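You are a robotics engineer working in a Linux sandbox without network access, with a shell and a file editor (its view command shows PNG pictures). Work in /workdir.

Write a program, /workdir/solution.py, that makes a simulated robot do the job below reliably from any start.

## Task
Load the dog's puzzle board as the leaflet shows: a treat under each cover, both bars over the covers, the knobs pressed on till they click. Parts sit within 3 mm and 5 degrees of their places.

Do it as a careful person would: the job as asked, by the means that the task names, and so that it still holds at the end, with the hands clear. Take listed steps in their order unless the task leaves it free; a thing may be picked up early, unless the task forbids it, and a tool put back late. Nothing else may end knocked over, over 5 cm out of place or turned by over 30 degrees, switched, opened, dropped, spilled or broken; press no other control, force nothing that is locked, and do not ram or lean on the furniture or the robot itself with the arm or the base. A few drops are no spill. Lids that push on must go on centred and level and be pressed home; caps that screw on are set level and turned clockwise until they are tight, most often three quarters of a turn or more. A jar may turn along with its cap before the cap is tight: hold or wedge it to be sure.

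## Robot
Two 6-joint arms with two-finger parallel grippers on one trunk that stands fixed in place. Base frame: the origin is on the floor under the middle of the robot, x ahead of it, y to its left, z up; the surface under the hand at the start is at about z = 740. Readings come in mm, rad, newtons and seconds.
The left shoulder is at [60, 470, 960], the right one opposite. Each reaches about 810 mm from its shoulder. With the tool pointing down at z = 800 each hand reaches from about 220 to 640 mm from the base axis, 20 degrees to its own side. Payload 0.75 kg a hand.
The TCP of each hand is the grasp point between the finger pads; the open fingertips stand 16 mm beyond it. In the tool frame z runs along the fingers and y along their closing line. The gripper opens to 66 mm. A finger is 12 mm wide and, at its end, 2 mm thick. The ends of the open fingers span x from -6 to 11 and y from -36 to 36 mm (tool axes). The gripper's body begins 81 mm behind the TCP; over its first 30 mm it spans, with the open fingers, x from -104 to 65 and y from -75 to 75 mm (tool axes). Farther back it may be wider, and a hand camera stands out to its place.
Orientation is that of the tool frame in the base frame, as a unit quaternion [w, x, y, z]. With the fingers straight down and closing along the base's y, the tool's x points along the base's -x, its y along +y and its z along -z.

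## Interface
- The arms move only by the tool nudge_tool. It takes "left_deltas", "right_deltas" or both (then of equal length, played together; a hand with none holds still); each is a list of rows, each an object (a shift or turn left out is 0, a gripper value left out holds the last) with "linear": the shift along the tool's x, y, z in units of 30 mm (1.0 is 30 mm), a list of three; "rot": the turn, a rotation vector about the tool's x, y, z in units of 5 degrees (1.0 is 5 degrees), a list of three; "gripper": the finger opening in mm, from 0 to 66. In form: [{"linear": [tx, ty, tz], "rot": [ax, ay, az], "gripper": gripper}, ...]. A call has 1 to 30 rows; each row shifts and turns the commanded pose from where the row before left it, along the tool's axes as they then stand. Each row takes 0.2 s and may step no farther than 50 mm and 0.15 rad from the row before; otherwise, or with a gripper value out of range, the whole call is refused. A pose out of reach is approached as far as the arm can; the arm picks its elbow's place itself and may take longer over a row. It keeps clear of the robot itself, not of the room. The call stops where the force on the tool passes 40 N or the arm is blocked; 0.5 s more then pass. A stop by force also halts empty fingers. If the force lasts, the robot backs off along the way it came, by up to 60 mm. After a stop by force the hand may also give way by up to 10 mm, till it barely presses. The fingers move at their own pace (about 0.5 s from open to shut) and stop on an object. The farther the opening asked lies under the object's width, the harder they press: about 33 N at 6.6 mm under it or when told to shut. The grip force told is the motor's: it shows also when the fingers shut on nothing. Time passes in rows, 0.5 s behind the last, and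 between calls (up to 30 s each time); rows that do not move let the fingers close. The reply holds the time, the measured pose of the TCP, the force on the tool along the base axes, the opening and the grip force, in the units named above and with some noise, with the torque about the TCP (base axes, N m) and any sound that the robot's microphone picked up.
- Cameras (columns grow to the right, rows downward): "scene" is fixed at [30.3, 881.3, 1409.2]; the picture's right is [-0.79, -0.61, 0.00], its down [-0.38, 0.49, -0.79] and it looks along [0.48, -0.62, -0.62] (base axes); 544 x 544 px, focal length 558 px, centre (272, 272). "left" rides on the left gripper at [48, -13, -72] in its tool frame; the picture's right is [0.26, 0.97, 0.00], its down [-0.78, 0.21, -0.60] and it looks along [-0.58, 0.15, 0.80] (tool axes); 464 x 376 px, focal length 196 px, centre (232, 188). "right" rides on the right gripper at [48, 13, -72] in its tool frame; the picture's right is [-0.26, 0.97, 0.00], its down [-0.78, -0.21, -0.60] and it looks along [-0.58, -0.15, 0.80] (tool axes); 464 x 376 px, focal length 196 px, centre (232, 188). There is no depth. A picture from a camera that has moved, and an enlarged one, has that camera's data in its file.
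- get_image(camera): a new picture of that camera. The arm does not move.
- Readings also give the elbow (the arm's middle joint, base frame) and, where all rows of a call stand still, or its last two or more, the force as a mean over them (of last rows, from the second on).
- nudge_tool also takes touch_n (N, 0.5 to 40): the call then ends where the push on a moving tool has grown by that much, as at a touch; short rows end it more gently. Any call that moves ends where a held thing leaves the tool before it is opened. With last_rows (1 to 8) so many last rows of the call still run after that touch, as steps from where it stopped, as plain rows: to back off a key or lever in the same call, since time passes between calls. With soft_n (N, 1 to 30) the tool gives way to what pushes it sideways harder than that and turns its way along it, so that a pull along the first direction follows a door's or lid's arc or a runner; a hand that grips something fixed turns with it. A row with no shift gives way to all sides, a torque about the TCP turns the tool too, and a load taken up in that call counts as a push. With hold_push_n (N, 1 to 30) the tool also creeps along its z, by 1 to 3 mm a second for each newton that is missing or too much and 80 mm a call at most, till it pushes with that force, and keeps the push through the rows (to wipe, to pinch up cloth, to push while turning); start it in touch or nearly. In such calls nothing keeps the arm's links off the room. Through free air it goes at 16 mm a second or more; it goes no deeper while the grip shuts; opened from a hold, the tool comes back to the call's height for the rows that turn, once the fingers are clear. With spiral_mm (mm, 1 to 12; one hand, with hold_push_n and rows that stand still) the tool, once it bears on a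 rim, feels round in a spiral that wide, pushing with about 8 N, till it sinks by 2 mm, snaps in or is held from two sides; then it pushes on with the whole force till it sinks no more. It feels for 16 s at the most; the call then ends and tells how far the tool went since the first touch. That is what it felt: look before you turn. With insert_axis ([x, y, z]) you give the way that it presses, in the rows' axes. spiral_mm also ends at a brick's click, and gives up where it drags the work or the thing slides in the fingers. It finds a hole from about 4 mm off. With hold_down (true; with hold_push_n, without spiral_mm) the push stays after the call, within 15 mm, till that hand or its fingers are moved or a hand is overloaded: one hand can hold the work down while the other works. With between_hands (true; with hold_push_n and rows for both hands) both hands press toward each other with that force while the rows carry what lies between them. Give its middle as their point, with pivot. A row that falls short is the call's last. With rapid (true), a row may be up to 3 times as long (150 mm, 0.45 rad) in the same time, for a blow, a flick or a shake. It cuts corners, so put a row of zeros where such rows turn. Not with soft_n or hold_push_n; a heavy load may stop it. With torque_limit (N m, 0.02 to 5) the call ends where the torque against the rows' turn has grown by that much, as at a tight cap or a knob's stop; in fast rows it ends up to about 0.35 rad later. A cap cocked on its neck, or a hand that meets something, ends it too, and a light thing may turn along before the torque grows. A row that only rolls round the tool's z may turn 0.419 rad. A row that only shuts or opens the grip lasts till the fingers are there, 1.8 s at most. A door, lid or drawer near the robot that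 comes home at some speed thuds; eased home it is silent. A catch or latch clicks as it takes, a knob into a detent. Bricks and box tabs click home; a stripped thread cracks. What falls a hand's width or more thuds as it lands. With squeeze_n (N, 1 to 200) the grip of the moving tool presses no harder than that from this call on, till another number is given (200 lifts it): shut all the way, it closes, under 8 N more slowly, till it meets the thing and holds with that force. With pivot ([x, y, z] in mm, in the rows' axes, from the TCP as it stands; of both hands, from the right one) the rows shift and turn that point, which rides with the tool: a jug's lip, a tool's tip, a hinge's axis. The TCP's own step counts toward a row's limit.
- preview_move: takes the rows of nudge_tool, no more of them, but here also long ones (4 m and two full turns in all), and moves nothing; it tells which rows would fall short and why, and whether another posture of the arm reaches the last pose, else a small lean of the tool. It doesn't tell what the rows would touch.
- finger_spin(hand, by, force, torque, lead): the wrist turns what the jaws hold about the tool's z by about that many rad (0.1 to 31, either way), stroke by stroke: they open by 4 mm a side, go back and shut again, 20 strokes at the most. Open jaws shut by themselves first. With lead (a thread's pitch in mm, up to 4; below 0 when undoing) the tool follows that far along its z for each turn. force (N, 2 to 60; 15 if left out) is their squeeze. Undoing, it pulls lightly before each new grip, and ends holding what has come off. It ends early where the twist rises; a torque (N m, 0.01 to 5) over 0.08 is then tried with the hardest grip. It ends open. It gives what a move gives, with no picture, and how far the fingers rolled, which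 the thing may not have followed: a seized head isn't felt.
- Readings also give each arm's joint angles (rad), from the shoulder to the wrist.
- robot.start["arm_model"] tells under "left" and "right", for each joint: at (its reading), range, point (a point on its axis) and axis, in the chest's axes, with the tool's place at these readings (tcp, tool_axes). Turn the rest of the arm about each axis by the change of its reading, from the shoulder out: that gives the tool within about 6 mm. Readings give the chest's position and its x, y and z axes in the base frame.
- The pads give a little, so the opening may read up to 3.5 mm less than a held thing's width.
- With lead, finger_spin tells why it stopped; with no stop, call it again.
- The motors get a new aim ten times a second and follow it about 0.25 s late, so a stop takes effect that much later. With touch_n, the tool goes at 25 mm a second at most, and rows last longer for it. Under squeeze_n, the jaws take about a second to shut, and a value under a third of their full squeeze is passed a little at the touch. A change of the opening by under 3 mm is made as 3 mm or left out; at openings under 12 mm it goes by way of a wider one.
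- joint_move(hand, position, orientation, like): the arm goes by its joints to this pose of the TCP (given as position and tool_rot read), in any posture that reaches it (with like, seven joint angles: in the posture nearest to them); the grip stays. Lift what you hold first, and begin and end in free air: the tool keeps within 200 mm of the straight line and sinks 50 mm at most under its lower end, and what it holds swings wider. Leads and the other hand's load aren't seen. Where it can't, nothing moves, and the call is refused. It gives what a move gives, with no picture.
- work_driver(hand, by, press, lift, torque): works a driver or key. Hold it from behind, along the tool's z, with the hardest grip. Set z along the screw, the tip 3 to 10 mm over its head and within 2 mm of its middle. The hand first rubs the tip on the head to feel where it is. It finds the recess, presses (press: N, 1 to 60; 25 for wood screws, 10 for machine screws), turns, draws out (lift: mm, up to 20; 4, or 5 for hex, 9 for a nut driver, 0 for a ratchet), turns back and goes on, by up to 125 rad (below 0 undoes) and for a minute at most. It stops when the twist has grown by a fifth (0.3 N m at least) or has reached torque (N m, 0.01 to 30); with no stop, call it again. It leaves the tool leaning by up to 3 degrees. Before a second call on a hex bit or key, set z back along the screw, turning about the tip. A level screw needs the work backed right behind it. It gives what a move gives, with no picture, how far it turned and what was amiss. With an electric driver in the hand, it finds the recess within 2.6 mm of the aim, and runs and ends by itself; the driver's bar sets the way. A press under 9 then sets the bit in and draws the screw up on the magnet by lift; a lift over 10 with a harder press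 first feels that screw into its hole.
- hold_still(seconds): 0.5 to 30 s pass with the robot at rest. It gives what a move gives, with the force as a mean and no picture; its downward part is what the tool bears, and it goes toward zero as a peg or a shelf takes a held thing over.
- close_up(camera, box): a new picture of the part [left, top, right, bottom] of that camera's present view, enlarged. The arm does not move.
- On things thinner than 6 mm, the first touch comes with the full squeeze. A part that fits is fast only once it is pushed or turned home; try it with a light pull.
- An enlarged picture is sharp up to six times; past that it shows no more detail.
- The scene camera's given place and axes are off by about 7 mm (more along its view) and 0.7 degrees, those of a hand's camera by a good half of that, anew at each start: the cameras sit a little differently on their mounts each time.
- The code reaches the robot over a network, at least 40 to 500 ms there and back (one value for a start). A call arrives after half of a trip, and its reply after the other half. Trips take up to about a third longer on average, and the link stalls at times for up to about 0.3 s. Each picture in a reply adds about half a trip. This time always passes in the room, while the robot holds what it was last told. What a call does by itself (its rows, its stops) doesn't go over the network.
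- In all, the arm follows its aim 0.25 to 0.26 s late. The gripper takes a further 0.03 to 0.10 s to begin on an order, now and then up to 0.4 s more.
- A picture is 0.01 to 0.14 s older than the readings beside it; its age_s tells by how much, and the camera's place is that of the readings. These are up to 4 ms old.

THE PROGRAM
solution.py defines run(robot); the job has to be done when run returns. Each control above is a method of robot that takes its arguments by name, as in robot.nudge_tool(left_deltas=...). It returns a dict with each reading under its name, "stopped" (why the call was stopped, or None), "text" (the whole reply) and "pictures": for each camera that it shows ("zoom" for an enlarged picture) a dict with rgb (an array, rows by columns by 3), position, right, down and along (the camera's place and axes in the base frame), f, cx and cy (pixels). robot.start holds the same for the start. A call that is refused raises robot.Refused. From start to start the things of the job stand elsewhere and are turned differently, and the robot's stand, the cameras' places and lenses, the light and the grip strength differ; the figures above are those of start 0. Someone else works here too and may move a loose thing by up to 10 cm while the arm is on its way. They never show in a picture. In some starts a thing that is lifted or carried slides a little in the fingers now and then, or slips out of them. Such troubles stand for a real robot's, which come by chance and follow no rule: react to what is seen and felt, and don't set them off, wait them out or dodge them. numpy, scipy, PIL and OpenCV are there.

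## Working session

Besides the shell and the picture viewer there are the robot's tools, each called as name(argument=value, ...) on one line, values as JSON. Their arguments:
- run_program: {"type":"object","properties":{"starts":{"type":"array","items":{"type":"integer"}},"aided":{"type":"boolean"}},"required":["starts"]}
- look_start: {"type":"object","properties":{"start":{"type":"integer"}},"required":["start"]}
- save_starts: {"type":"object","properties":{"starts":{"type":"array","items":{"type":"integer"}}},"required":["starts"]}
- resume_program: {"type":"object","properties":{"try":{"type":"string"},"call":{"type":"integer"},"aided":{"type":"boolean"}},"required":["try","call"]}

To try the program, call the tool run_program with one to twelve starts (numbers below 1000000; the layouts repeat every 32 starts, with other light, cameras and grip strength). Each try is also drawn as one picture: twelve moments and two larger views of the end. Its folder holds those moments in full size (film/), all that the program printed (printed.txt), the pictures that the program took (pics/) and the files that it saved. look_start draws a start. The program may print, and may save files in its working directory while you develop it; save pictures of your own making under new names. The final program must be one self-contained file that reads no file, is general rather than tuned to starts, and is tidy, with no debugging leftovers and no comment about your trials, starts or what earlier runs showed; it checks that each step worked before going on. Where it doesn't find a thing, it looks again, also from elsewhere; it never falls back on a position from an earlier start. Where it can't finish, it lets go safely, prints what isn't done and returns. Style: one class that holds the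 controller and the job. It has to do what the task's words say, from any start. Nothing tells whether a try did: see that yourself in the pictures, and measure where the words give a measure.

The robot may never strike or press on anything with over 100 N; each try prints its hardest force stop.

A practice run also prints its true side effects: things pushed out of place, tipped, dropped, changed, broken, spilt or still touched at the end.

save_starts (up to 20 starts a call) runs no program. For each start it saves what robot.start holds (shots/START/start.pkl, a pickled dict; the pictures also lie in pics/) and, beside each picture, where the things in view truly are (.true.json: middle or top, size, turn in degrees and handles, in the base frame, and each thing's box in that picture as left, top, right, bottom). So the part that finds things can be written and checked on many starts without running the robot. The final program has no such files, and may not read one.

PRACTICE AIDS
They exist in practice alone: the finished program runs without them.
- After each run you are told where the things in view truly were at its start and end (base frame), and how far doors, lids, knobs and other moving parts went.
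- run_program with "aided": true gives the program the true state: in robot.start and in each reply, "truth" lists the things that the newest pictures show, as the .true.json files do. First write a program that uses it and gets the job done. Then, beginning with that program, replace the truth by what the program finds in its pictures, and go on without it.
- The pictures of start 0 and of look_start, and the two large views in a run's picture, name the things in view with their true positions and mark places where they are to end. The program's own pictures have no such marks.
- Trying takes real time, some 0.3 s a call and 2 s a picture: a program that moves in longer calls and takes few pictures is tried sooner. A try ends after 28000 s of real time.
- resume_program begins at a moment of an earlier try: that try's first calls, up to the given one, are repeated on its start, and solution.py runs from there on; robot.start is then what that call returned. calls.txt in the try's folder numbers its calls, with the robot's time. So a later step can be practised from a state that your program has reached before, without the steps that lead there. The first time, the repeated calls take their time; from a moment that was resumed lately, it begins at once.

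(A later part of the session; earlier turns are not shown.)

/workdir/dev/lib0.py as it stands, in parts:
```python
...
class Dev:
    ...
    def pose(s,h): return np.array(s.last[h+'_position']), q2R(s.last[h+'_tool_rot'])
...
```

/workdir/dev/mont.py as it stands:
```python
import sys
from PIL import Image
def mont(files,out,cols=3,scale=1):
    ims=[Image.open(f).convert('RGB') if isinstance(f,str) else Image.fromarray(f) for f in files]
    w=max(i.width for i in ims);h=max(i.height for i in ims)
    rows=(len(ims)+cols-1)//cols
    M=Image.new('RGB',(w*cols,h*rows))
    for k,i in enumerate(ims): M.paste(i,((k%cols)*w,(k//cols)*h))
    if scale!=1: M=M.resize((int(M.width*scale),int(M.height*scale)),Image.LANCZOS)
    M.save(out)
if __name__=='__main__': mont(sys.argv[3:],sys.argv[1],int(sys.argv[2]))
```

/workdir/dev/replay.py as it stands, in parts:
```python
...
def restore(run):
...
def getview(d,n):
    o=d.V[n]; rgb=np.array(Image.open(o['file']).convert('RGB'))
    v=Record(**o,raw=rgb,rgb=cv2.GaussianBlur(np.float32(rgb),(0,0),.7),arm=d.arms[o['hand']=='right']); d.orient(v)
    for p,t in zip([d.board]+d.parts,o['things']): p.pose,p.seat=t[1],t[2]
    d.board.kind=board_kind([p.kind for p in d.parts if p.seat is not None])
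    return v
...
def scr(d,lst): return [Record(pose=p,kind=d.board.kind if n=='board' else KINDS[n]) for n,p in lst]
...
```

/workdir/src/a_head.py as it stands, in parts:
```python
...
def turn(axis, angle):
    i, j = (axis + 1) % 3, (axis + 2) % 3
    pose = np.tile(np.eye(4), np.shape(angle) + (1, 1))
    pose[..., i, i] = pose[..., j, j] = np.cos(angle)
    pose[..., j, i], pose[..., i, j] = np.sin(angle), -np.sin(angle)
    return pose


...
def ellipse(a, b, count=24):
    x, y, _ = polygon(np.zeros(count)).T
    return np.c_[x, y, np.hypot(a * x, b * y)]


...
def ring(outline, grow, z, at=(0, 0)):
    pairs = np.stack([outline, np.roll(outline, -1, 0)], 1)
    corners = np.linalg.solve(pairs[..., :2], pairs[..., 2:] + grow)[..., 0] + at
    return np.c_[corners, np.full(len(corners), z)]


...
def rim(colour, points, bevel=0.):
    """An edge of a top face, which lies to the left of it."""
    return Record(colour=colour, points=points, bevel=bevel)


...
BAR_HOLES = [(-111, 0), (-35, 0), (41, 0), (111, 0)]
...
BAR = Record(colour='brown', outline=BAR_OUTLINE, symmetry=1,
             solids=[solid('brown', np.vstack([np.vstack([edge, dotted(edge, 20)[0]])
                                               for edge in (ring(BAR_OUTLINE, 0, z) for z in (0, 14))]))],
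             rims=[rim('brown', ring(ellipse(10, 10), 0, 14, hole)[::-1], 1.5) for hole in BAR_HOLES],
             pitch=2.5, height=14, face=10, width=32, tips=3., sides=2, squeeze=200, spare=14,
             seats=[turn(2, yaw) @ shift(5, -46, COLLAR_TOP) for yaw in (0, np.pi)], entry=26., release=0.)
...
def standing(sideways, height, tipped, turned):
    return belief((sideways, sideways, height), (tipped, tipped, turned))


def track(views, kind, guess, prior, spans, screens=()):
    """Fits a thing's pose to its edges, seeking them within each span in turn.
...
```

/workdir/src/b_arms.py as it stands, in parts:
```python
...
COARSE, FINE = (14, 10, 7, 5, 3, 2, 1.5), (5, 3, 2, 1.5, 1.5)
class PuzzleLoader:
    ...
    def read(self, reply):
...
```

View /workdir/tmp/a.png

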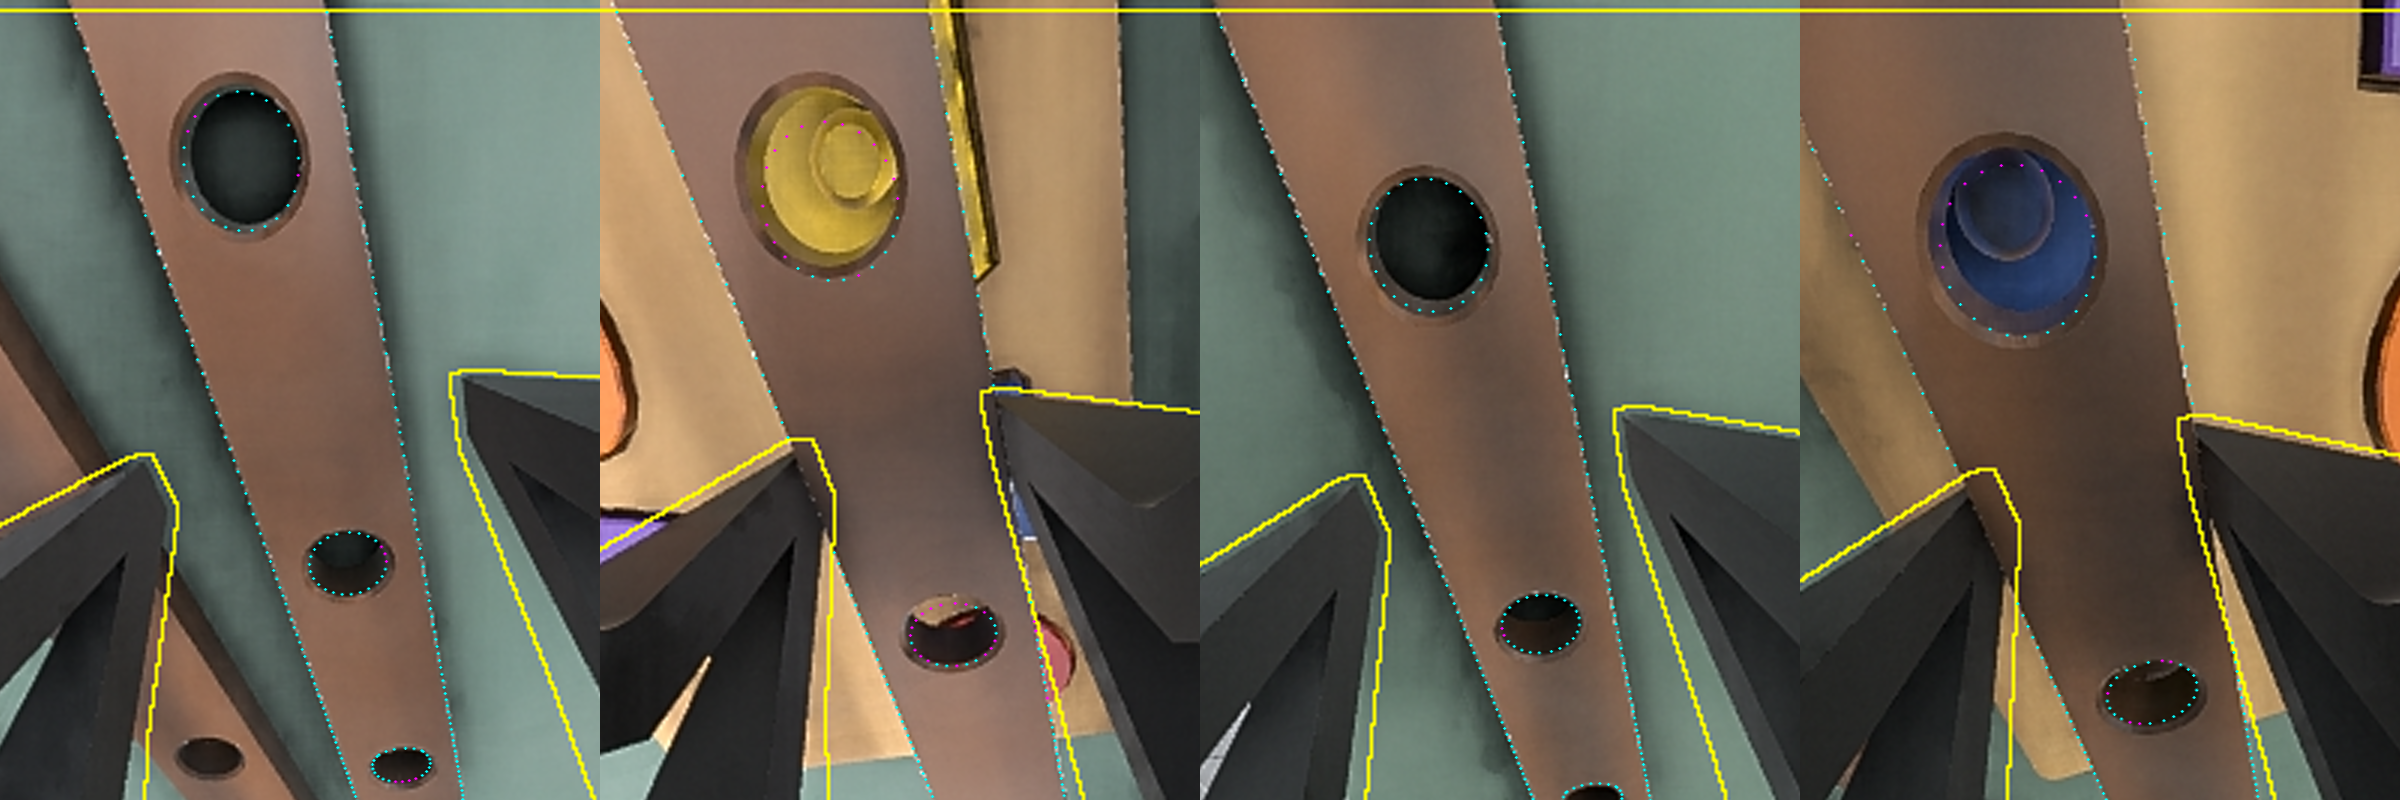

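```bash
cd /workdir && cat > dev/g3.py <<'E'
exec(open('dev/replay.py').read())
def holes(hs,solids=()):
    K=Record(**vars(BAR)); K.rims=[rim('brown', ring(ellipse(9.5,9.5), 0, 14, h)[::-1], 1.) for h in hs]; K.solids=solids; return K
ENDS=holes([BAR_HOLES[0],BAR_HOLES[3]],BAR.solids); MID=holes(BAR_HOLES[1:3]); MID.pitch=1.5
for run in ['016_start3','016_start5','016_start7','016_start14']:
    d,L=restore(run); N=sorted(d.V); th=next(d.V[n]['things'] for n in N if d.V[n]['things'][13][1] is not None)
    for k in (13,14):
        p=th[k][1]; print(run,k,p[:3,3])
        for n in N[:28]:
            v=getview(d,n); S=scr(d,[(a,b) for i,(a,b,c) in enumerate(th) if i!=k and b is not None])
            f=track([v],ENDS,p,standing(5,1.5,.5,3),COARSE[2:],S)
            if f.visible<.9 or f.score<.75: continue
            g=[track([v],MID,f.pose@turn(2,y),standing(.01,.01,.01,.01),(2.5,),S) for y in (0,np.pi)]
            w=[track([v],BAR,f.pose@turn(2,y),standing(5,1.5,.5,3),FINE,S) for y in (0,np.pi)]
            print(f'    {n} vis {f.visible:.2f} sc {f.score:.2f} dist {norm((v.pose-p)[:3,3]):.0f} dx {(inv(p)@f.pose)[0,3]:5.1f} mid {g[0].score:.2f} {g[1].score:.2f} whole {w[0].score:.2f} {w[1].score:.2f}')
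E
python3 dev/g3.py
```

```text
016_start3 13 [ 495.05 -140.49  740.09]
    11 vis 1.06 sc 0.80 dist 509 dx  -2.3 mid 1.00 0.39 whole 0.84 0.77
    13 vis 1.08 sc 0.83 dist 418 dx  -2.6 mid 1.00 0.29 whole 0.86 0.73
016_start3 14 [ 549.19 -205.08  737.82]
    11 vis 1.25 sc 0.81 dist 579 dx  -1.5 mid 1.00 0.46 whole 0.85 0.80
    59 vis 0.91 sc 0.77 dist 511 dx   0.8 mid 0.81 0.43 whole 0.78 0.73
016_start5 13 [ 463.11 -289.25  739.54]
    22 vis 1.25 sc 0.99 dist 322 dx  -0.0 mid 0.96 0.14 whole 0.99 0.87
    24 vis 1.25 sc 0.77 dist 412 dx  -1.6 mid 1.00 0.17 whole 0.79 0.68
    46 vis 1.17 sc 0.85 dist 462 dx  -1.6 mid 0.88 0.38 whole 0.85 0.81
016_start5 14 [ 566.25 -227.6   737.58]
    11 vis 1.00 sc 0.79 dist 599 dx   0.2 mid 0.96 0.33 whole 0.83 0.75
    22 vis 1.24 sc 0.93 dist 370 dx   1.1 mid 0.86 0.19 whole 0.93 0.83
    46 vis 1.06 sc 0.82 dist 472 dx   1.2 mid 1.00 0.35 whole 0.83 0.75
016_start7 13 [ 422.75 -309.04  740.6 ]
    22 vis 1.06 sc 0.99 dist 317 dx  -0.0 mid 1.00 0.17 whole 0.99 0.83
    24 vis 1.18 sc 0.85 dist 392 dx  -1.6 mid 0.95 0.17 whole 0.85 0.74
    63 vis 1.13 sc 0.79 dist 535 dx   1.0 mid 0.74 0.37 whole 0.79 0.74
016_start7 14 [ 491.18 -195.14  739.1 ]
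    11 vis 1.18 sc 0.84 dist 533 dx  -0.9 mid 1.00 0.39 whole 0.87 0.81
    13 vis 0.94 sc 0.87 dist 449 dx  -0.7 mid 0.00 0.17 whole 0.87 0.85
    42 vis 1.03 sc 0.78 dist 366 dx  -1.2 mid 0.97 0.23 whole 0.81 0.75
    46 vis 0.95 sc 0.81 dist 398 dx  -3.4 mid 0.85 0.28 whole 0.85 0.78
    57 vis 1.12 sc 0.80 dist 431 dx  -0.7 mid 1.00 0.43 whole 0.83 0.78
    63 vis 1.07 sc 0.87 dist 426 dx  -0.2 mid 1.00 0.33 whole 0.89 0.79
016_start14 13 [ 628.01 -150.52  738.97]
    26 vis 1.08 sc 0.91 dist 399 dx   2.8 mid 0.81 0.07 whole 0.92 0.85
    42 vis 1.25 sc 0.91 dist 447 dx   2.2 mid 1.00 0.24 whole 0.93 0.80
    61 vis 0.94 sc 0.80 dist 491 dx   0.9 mid 0.72 0.29 whole 0.79 0.70
016_start14 14 [ 517.79 -402.11  739.94]
    11 vis 1.25 sc 0.81 dist 706 dx   0.6 mid 0.95 0.45 whole 0.83 0.75
    57 vis 1.25 sc 0.78 dist 631 dx   0.7 mid 0.50 0.26 whole 0.75 0.72
    61 vis 0.94 sc 0.80 dist 673 dx  -1.0 mid 0.38 0.20 whole 0.72 0.70
    63 vis 1.14 sc 0.75 dist 658 dx  -1.7 mid 0.55 0.31 whole 0.72 0.69
```

```bash
cd /workdir && ls && wc -l src/*.py dev/*.py && cat src/a_head.py
```

```text
build.sh
dev
old
pics
runs
shots
solution.py
src
start0
tmp
   460 src/a_head.py
   198 src/b_arms.py
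   216 src/c_sight.py
   143 src/d_plan.py
   228 src/e_job.py
    32 dev/b1.py
    92 dev/base.py
    34 dev/calib2.py
    53 dev/calib3.py
    79 dev/calib_board.py
    35 dev/colstat.py
     8 dev/cr.py
    13 dev/g1.py
     8 dev/g2.py
    15 dev/g3.py
    23 dev/j1.py
    10 dev/j2.py
    13 dev/j3.py
     9 dev/j4.py
     8 dev/j5.py
    20 dev/kin.py
    51 dev/lib0.py
    71 dev/lib1.py
    11 dev/mont.py
    61 dev/p1.py
    14 dev/p2.py
     7 dev/p3.py
     7 dev/p4.py
    43 dev/replay.py
     7 dev/resume.py
     4 dev/show.py
     2 dev/state.py
    41 dev/t1.py
    22 dev/t10.py
     9 dev/t11.py
    15 dev/t12.py
    10 dev/t2.py
    30 dev/t3.py
    42 dev/t4.py
    36 dev/t5.py
     6 dev/t6.py
    58 dev/t7.py
    14 dev/t8.py
    18 dev/t9.py
    16 dev/tail_creep.py
     6 dev/tail_job.py
    14 dev/tail_knob.py
    18 dev/tail_ramp.py
    35 dev/tail_spiral.py
    20 dev/tail_survey.py
    19 dev/tr.py
    16 dev/util.py
   133 dev/vis.py
    16 dev/w1.py
    18 dev/z1.py
    12 dev/z2.py
    28 dev/z3.py
    12 dev/z4.py
    14 dev/z5.py
  2653 total
"""Loads the dog's puzzle board: six treats, six covers, two bars and two knobs.

The hand cameras find every part by fitting its outline to the edges in their
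pictures. Views of the board calibrate both arms at the start. The board is then
drawn within reach, and each part is measured on the table, again in the fingers
over its place, and once more after it has been let go.

Lengths are in mm and angles in rad. A pose is a 4 x 4 matrix; a thing's origin
is the middle of its underside.
"""
from types import SimpleNamespace as Record

import cv2
import numpy as np
from numpy.linalg import inv, norm
from scipy.optimize import least_squares
from scipy.spatial import ConvexHull
from scipy.spatial.transform import Rotation

DEGREE = np.pi / 180
UP = np.array([0., 0., 1.])


# Poses

def shift(x, y, z):
    x, y, z = np.broadcast_arrays(x, y, z)
    pose = np.tile(np.eye(4), x.shape + (1, 1))
    pose[..., :3, 3] = np.stack([x, y, z], -1)
    return pose


def turn(axis, angle):
    i, j = (axis + 1) % 3, (axis + 2) % 3
    pose = np.tile(np.eye(4), np.shape(angle) + (1, 1))
    pose[..., i, i] = pose[..., j, j] = np.cos(angle)
    pose[..., j, i], pose[..., i, j] = np.sin(angle), -np.sin(angle)
    return pose


def from_twist(twist):
    pose = shift(*twist[:3])
    pose[:3, :3] = Rotation.from_rotvec(twist[3:]).as_matrix()
    return pose


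def to_twist(pose):
    return np.r_[pose[:3, 3], Rotation.from_matrix(pose[:3, :3]).as_rotvec()]


def carry(pose, points):
    return np.asarray(points) @ pose[:3, :3].T + pose[:3, 3]


def unit(vectors):
    return vectors / norm(vectors, axis=-1, keepdims=True)


def raised(pose, height):
    return shift(0, 0, height) @ pose


def heading(pose):
    return np.arctan2(pose[1, 0], pose[0, 0])


def tilt(pose):
    return np.arccos(np.clip(pose[2, 2], -1, 1))


def flat(pose):
    """A pose's place and heading on the table, as complex numbers."""
    return complex(*pose[:2, 3]), np.exp(1j * heading(pose))


def apart(one, other):
    return norm(one[:2, 3] - other[:2, 3])


def levelled(pose, height):
    return shift(*pose[:2, 3], height) @ turn(2, heading(pose))


def pointing(yaw, lean):
    """The fingers point down, leaning towards the compass direction yaw."""
    return turn(2, yaw) @ turn(1, np.pi - np.asarray(lean))


# The arm, from its shoulder: waist, shoulder, elbow, forearm roll, wrist pitch, wrist roll

UPPER_ARM, ELBOW_OFFSET, FOREARM, HAND = 300., 59.5, 300., 199.8
JOINT_RANGE = np.array([[-1.5, -1.2, .48, -1.7, .22, -2.85], [1.5, 1.2, 2.9, 1.7, 2.1, 2.85]])
PLATFORM_FRONT, PLATFORM_TOP = 170., 835.


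def forward(q):
    return (turn(2, q[..., 0]) @ turn(1, q[..., 1]) @ shift(ELBOW_OFFSET, 0, UPPER_ARM)
            @ turn(1, q[..., 2]) @ shift(0, 0, FOREARM)
            @ turn(2, q[..., 3]) @ turn(1, q[..., 4]) @ turn(2, q[..., 5]) @ shift(0, 0, HAND))


def inverse(pose):
    wrist = pose[..., :3, 3] - HAND * pose[..., :3, 2]
    upper, kink = np.hypot(ELBOW_OFFSET, UPPER_ARM), np.arctan2(ELBOW_OFFSET, UPPER_ARM)
    cosine = ((wrist ** 2).sum(-1) - upper ** 2 - FOREARM ** 2) / (2 * upper * FOREARM)
    bend = np.arccos(np.clip(cosine, -1, 1))
    waist = np.arctan2(wrist[..., 1], wrist[..., 0])
    shoulder = (np.arctan2(norm(wrist[..., :2], axis=-1), wrist[..., 2]) - kink
                - np.arctan2(FOREARM * np.sin(bend), upper + FOREARM * np.cos(bend)))
    rest = turn(1, -shoulder - bend - kink) @ turn(2, -waist) @ pose
    return np.stack([waist, shoulder, bend + kink, np.arctan2(rest[..., 1, 2], rest[..., 0, 2]),
                     np.arccos(np.clip(rest[..., 2, 2], -1, 1)),
                     np.arctan2(rest[..., 2, 1], -rest[..., 2, 0])], -1)


def within_range(q, spare=0.):
    return ((q > JOINT_RANGE[0] + spare) & (q < JOINT_RANGE[1] - spare)).all(-1)


def jacobian(q, point=(0, 0, 0)):
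    """How a point of the tool shifts, and how the tool turns, with each joint."""
    pose, nudged = forward(q), forward(q + 1e-5 * np.eye(6))
    return np.array([np.r_[carry(p, point) - carry(pose, point), to_twist(p @ inv(pose))[3:]]
                     for p in nudged]).T / 1e-5


# Shapes. An outline is a list of sides, each given by its outward normal and its distance.

def polygon(distances, first=0.):
    angles = first * DEGREE + np.arange(len(distances)) * 2 * np.pi / len(distances)
    return np.c_[np.cos(angles), np.sin(angles), distances]


def ellipse(a, b, count=24):
    x, y, _ = polygon(np.zeros(count)).T
    return np.c_[x, y, np.hypot(a * x, b * y)]


def rectangle(a, b, corner):
    x, y, _ = polygon(np.zeros(16)).T
    return np.c_[x, y, (a - corner) * abs(x) + (b - corner) * abs(y) + corner]


def ring(outline, grow, z, at=(0, 0)):
    pairs = np.stack([outline, np.roll(outline, -1, 0)], 1)
    corners = np.linalg.solve(pairs[..., :2], pairs[..., 2:] + grow)[..., 0] + at
    return np.c_[corners, np.full(len(corners), z)]


def solid(colour, points):
    """A convex body. One without a colour is not looked for; it only hides other things."""
    return Record(colour=colour, points=points,
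                  planes=np.unique(ConvexHull(points).equations.round(4), axis=0))


def prism(colour, outline, profile, at=(0, 0)):
    return solid(colour, np.vstack([ring(outline, grow, z, at) for grow, z in profile]))


def rim(colour, points, bevel=0.):
    """An edge of a top face, which lies to the left of it."""
    return Record(colour=colour, points=points, bevel=bevel)


def dotted(loop, pitch):
    """Evenly spaced points along a closed line, and its direction at each."""
    sides = np.roll(loop, -1, 0) - loop
    lengths = norm(sides, axis=1)
    ends = np.cumsum(lengths)
    marks = np.arange(pitch / 2, ends[-1], pitch)
    k = np.searchsorted(ends, marks)
    return loop[k] + sides[k] * (1 - (ends[k] - marks) / lengths[k])[:, None], sides[k]


def pierces(body, eye, points, margin, depth):
    """Whether the rays from the eye, drawn depth times as far as the points, meet the body."""
    outside = body.planes[:, :3] @ eye + body.planes[:, 3] - margin
    rate = (points - eye) @ body.planes[:, :3].T + 1e-9
    crossing = -outside / rate
    return (np.where(rate < 0, crossing, 0).max(1, initial=0)
            < np.where(rate > 0, crossing, np.inf).min(1, initial=depth))


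# The gripper: a finger's sections as (z, least x, greatest x, thickness), then boxes behind them

FINGER = [(17.5, -3, 8, 2), (-25, -12, 17, 19), (-42, -19, 23, 31), (-66, -21, 21, 27)]
GRIPPER_BOXES = [((-28, 28), (-75, 75), (-111, -78)), ((42, 66), (-24, 24), (-92, -69)),
                 ((-104, -25), (-25, 25), (-150, -95))]
PAD = np.array([2.5, 0., 11.])


def finger_section(section, gap, side):
    z, low, high, thickness = section
    return np.array([[x, side * (gap / 2 + y), z]
                     for x, y in ((low, 0), (high, 0), (high, thickness), (low, thickness))])


def gripper_points(gap):
    levels = [np.array([np.interp(-z, [-s[0] for s in FINGER], column) for column in zip(*FINGER)])
              for z in np.arange(FINGER[0][0], FINGER[-1][0], -7.)]
    points = [dotted(finger_section(level, gap, side), 6)[0] for level in levels for side in (-1, 1)]
    for box in GRIPPER_BOXES:
        axes = [np.linspace(low, high, int((high - low) / 14) + 2) for low, high in box]
        points.append(np.stack(np.meshgrid(*axes), -1).reshape(-1, 3))
    return np.vstack(points)


def gripper_body(kind):
    """What has to stay clear of things as this kind of part is let go: all but the fingertips."""
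    points = gripper_points(kind.width + kind.spare)
    return points[points[:, 2] < -15]


# The puzzle

TINTS = {'table': (-.17, -.07), 'white': (0, 0), 'wood': (.25, -.38), 'brown': (.33, -.25),
         'red': (.98, -.04), 'blue': (-.5, .58), 'yellow': (.2, -1.19), 'green': (-.62, -.54),
         'orange': (.66, -.72), 'purple': (.27, .66)}
BOARD_TOP, RECESS_FLOOR, WELL_FLOOR, COLLAR_TOP, POST_TOP = 39., 30., 8., 44., 70.
POSTS = [(116, -46), (-116, 46)]
BAR_HOLES = [(-111, 0), (-35, 0), (41, 0), (111, 0)]


def top_face(colour, outline, edge, pitch, solids=()):
    """How a part looks where its sides are in deep shade."""
    return Record(outline=outline, rims=[rim(colour, edge)], pitch=pitch,
                  solids=[solid(None, body.points) for body in solids])


def cover_kind(colour, outline, symmetry, well):
    plate = prism(colour, outline, [(-1.3, 0), (0, 1.3), (0, 12), (-1, 13)])
    stem = prism(colour, ellipse(6.8, 6.8, 16), [(0, 13), (0, 35.5), (-1.6, 38)])
    return Record(colour=colour, outline=outline, symmetry=symmetry, solids=[plate, stem], rims=[],
                  seated=top_face(colour, outline, ring(outline, 0, 12.4), 1.5, [stem]),
                  pitch=1.5, height=38, face=11, width=14, tips=18., sides=24, squeeze=200, spare=14,
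                  well=well, seats=[shift(*well, RECESS_FLOOR)], entry=9., release=0.)


# A kind tells how a part looks (face: the height at which it is sought), how it is gripped (tips: the
# fingertips' height on it), and how far above its seat it begins to enter and is let go.
COVERS = {
    'round cover': cover_kind('red', ellipse(25.45, 25.45), 24, (-106, -46)),
    'square cover': cover_kind('blue', polygon([23.4, 31.3] * 4), 4, (-30, -46)),
    'triangle cover': cover_kind('yellow', polygon([32.1, 20.2] * 3, 90), 3, (46, -46)),
    'pentagon cover': cover_kind('purple', polygon([23.6] * 5, -90), 5, (-46, 46)),
    'oval cover': cover_kind('orange', ellipse(30.4, 20.2), 2, (30, 46)),
    'hexagon cover': cover_kind('green', polygon([25.4] * 6, 90), 6, (106, 46))}
WELLS = [kind.well for kind in COVERS.values()]
TREAT_OUTLINE, BAR_OUTLINE = rectangle(8.4, 8.4, 3.4), rectangle(135, 16, 5.5)
TREAT = Record(colour='brown', outline=TREAT_OUTLINE, symmetry=4, rims=[],
               solids=[prism('brown', TREAT_OUTLINE, [(-2.7, 0), (0, 3), (0, 14), (-2.7, 17)])],
               seated=top_face('brown', TREAT_OUTLINE, ring(TREAT_OUTLINE, 0, 15), 1.),
               pitch=1., height=17, face=13, width=17, tips=8.5, sides=4, squeeze=4, spare=4.5,
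               seats=[shift(*well, WELL_FLOOR) for well in WELLS], entry=22., release=5.)
BAR = Record(colour='brown', outline=BAR_OUTLINE, symmetry=1,
             solids=[solid('brown', np.vstack([np.vstack([edge, dotted(edge, 20)[0]])
                                               for edge in (ring(BAR_OUTLINE, 0, z) for z in (0, 14))]))],
             rims=[rim('brown', ring(ellipse(10, 10), 0, 14, hole)[::-1], 1.5) for hole in BAR_HOLES],
             pitch=2.5, height=14, face=10, width=32, tips=3., sides=2, squeeze=200, spare=14,
             seats=[turn(2, yaw) @ shift(5, -46, COLLAR_TOP) for yaw in (0, np.pi)], entry=26., release=0.)
KNOB = Record(colour='white', outline=ellipse(15, 15), symmetry=24, rims=[],
              solids=[prism('white', ellipse(14.65, 14.65), [(-1.5, 0), (0, 2), (0, 20), (-3.4, 26)])],
              pitch=1.5, height=26, face=13, width=30, tips=6., sides=24, squeeze=200, spare=14,
              seats=[shift(*post, COLLAR_TOP + BAR.height) for post in POSTS], entry=12., release=0.)
BAR.seated, KNOB.seated = BAR, KNOB


def board_kind(covered=()):
    """The board, with these kinds of cover in their recesses."""
    outline = rectangle(150, 95, 9)
    rims = [rim('wood', ring(outline, 0, BOARD_TOP))]
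    solids = [prism(None, outline, [(0, 0), (0, BOARD_TOP - 2)])]
    for post in POSTS:
        solids.append(prism(None, ellipse(7, 7, 12), [(0, BOARD_TOP), (0, POST_TOP)], post))
    for kind in COVERS.values():
        if any(kind is other for other in covered):
            rims.append(rim(kind.colour, carry(kind.seats[0], kind.seated.rims[0].points)))
            solids.append(solid(None, carry(kind.seats[0], kind.seated.solids[0].points)))
        else:
            rims.append(rim('wood', ring(kind.outline, 2.4, BOARD_TOP, kind.well)[::-1], 1.5))
    return Record(colour='wood', outline=outline, symmetry=1, rims=rims, solids=solids, pitch=3.,
                  height=POST_TOP, face=BOARD_TOP)


# Pictures

def chroma(rgb):
    logs = np.log(rgb + 4)
    return logs[..., ::2] - logs[..., 1:2]


def likeness(rgb, cast, colour):
    """Near 1 where the tint is nearer to this colour than to any other, in light or shade."""
    tint, distance = chroma(rgb) - cast, {}
    for name, pure in TINTS.items():
        pure = np.float32(pure)
        strength = np.clip(tint @ pure / (pure @ pure + 1e-6), .8, 1.4)
        distance[name] = norm(tint - strength[..., None] * pure, axis=-1)
    own = distance.pop(colour)
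    return 1 / (1 + (own / (np.min(list(distance.values()), 0) + 1e-4)) ** 4)


def pixels(view, points):
    seen = carry(inv(view.pose), points)
    return (view.centre + view.focal * seen[..., :2] / np.maximum(seen[..., 2:], 1e-3)).astype(np.float32)


def shown(view, spots):
    """Whether these pixels lie in the picture and clear of the fingers."""
    height, width = view.open.shape
    return view.open[np.clip(spots[..., 1], 0, height - 1).astype(int),
                     np.clip(spots[..., 0], 0, width - 1).astype(int)] > 0


def sampled(view, spots):
    spots = np.clip(spots, -9, 9999)
    return cv2.remap(view.rgb, spots[..., 0], spots[..., 1], cv2.INTER_LINEAR,
                     borderMode=cv2.BORDER_REPLICATE)


def contour(view, kind, pose, screens):
    """Yields the visible stretches of a thing's edges: points and outward normals in its frame."""
    camera = inv(pose) @ view.pose
    eye = camera[:3, 3]
    loops = [(edge.colour, edge.points, edge.bevel, None) for edge in kind.rims]
    for body in kind.solids:
        seen = carry(inv(camera), body.points)
        ahead = seen[:, 2] > 8
        if body.colour and ahead.sum() > 3:
            hull = cv2.convexHull(np.float32(seen[ahead, :2] / seen[ahead, 2:]), clockwise=True,
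                                  returnPoints=False)[:, 0]
            loops.append((body.colour, body.points[ahead][hull], 0., body))
    for colour, loop, bevel, owner in loops:
        points, ways = dotted(loop, kind.pitch)
        if bevel:
            lip = bevel * (unit(np.cross(ways, UP)) - UP)
            points = points + lip * ((np.cross(points - eye, ways) * lip).sum(1) > 0)[:, None]
        clear = shown(view, pixels(view, carry(pose, points)))
        points, ways, clear = points[clear], ways[clear], clear[clear]
        for body in kind.solids:
            if body is not owner:
                blends = owner is not None and body.colour == colour
                clear &= ~pierces(body, eye, points, *((.7, np.inf) if blends else (-.2 - bevel, .99)))
        for screen in screens:
            into = inv(screen.pose) @ pose
            for body in screen.kind.solids:
                clear &= ~pierces(body, carry(into, eye), carry(into, points), 1.5, .97)
        if clear.any():
            yield colour, owner is None, points[clear], unit(np.cross(points - eye, ways)[clear])


def edges(view, kind, pose, span, screens):
    """Seeks each edge point along its normal; a row holds point, normal, offset, pixel size, found."""
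    rows = [np.zeros((0, 9))]
    for colour, is_rim, points, normals in contour(view, kind, pose, screens):
        places, across = carry(pose, points), normals @ pose[:3, :3].T
        pixel = .5 / norm(pixels(view, places + .5 * across) - pixels(view, places), axis=1)
        stride = np.maximum(span / 16, .4 * pixel)
        offsets = stride[:, None] * np.arange(-20, 21)
        rgb = sampled(view, pixels(view, places[:, None] + offsets[..., None] * across[:, None]))
        alike = likeness(rgb, view.arm.cast, colour)
        change = rgb[:, 3:-5] - rgb[:, 5:-3]
        if is_rim:
            channel = np.insert(TINTS[colour], 1, 0).argmax()
            bright = alike * rgb[..., channel]
            strength = np.sqrt((bright[:, 3:-5] - bright[:, 5:-3]).clip(0)
                               * (change[..., channel] + .3 * norm(change, axis=2)).clip(0))
        else:
            strength = norm(change, axis=2) * (alike[:, :-8] - alike[:, 8:]).clip(0)
        before, at, after = strength[:, :-2], strength[:, 1:-1], strength[:, 2:]
        peaks = at * ((at >= before) & (at > after))
        best = np.arange(len(points)), peaks.argmax(1)
        between = .5 * (before - after)[best] / np.minimum((before - 2 * at + after)[best], -1e-6)
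        offset = (best[1] - 15 + between.clip(-.5, .5)) * stride
        rows.append(np.c_[points, normals, offset, pixel, peaks[best] > 3])
    return np.vstack(rows)


def belief(shifts, turns, frame=np.eye(4)):
    """How firmly a guess is held that may be off by so many mm and degrees in this frame of the thing."""
    rotation, place = inv(frame)[:3, :3], inv(frame)[:3, 3]
    seen = np.block([[rotation, np.cross(place, rotation.T).T], [np.zeros((3, 3)), rotation]])
    seen /= np.r_[shifts, np.multiply(turns, DEGREE)][:, None]
    return seen.T @ seen


def standing(sideways, height, tipped, turned):
    return belief((sideways, sideways, height), (tipped, tipped, turned))


def track(views, kind, guess, prior, spans, screens=()):
    """Fits a thing's pose to its edges, seeking them within each span in turn.

    The score is the share of its visible edges that were found; share is their length in girths.
    """
    pose = guess
    for span in spans:
        rows = np.vstack([edges(view, kind, pose, span, screens) for view in views])
        slopes = np.c_[rows[:, 3:6], np.cross(rows[:, :3], rows[:, 3:6])]
        offset, pixel, found = rows[:, 6:].T
        move, strayed = np.zeros(6), to_twist(inv(guess) @ pose)
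        for slack in (3, 2, 1, 1, 1):
            miss = (offset - slopes @ move) / (slack * np.maximum(span / 6, .6 * pixel))
            weight = found / (1 + miss ** 2) / (.4 + pixel) ** 2
            info = slopes.T @ (slopes * weight[:, None])
            move = np.linalg.solve(info + prior, slopes.T @ (weight * offset) - prior @ strayed)
        pose = pose @ from_twist(move)
    good = (found * (abs(offset - slopes @ move) < .5 + .8 * pixel)).sum()
    girth = len(dotted(ring(kind.outline, 0, 0), kind.pitch)[0])
    return Record(pose=pose, info=info, score=good / max(len(rows), 12), share=good / girth,
                  visible=len(rows) / girth)


# A map of the table top

CELL = 3.
CELLS = np.stack(np.meshgrid(np.arange(150, 930, CELL), np.arange(-810, 810, CELL), indexing='ij'), -1)


def cell_of(points):
    index = np.round((points[..., :2] - CELLS[0, 0]) / CELL).astype(int)
    return tuple(np.clip(index[..., k], 0, CELLS.shape[k] - 1) for k in (0, 1))


def paint(grid, points, value):
    corners = np.int32(np.round((points[:, 1::-1] - CELLS[0, 0, ::-1]) / CELL * 16))
    cv2.fillConvexPoly(grid, cv2.convexHull(corners), value, shift=4)


def stencil(kind, yaw):
    """Scores up to 2 where the thing's outline is filled and has an empty band around it."""
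    size = int(norm(ring(kind.outline, 18, 0), axis=1).max() / CELL) + 1
    spots = np.stack(np.mgrid[-size:size + 1, -size:size + 1], -1) * CELL @ turn(2, yaw)[:2, :2]
    beyond = (spots @ kind.outline[:, :2].T - kind.outline[:, 2]).max(-1)
    inside, band = beyond < -1, (beyond > 5) & (beyond < 16)
    return np.float32(inside / inside.sum() - band / band.sum())


def slides(kind, holes, middles, facings, room):
    """Where straight pulls by each hole can bring a thing from these flat poses, by a free way."""
    edge = dotted(ring(kind.outline, 0, 0), 16)[0][:, :2] @ [1, 1j]

    def clearance(middle, facing):
        points = middle[:, None] + facing[:, None] * edge
        return room[cell_of(np.stack([points.real, points.imag], -1))].min(1)

    steps = 10 * np.exp(1j * np.arange(0, 360, 15) * DEGREE)
    origin, hole, step = (grid.ravel() for grid in np.meshgrid(np.arange(len(middles)), holes, steps))
    least = np.minimum(clearance(middles, facings) - 1, 12)
    middle, facing, ends = middles[origin], facings[origin], []
    for count in range(1, 31):
        lever = facing * hole
        facing = facing * np.exp(1j * (lever.conj() * step).imag / (kind.outline[0, 2] ** 2 + abs(hole) ** 2))
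        middle = middle + lever + step - facing * hole
        free = clearance(middle, facing) > least[origin].clip(0)
        origin, hole, step, middle, facing = (row[free] for row in (origin, hole, step, middle, facing))
        ends.append((origin, hole, count * step, middle, facing))
    return Record(**dict(zip(('origin', 'hole', 'way', 'middle', 'facing'), map(np.concatenate, zip(*ends)))))
```

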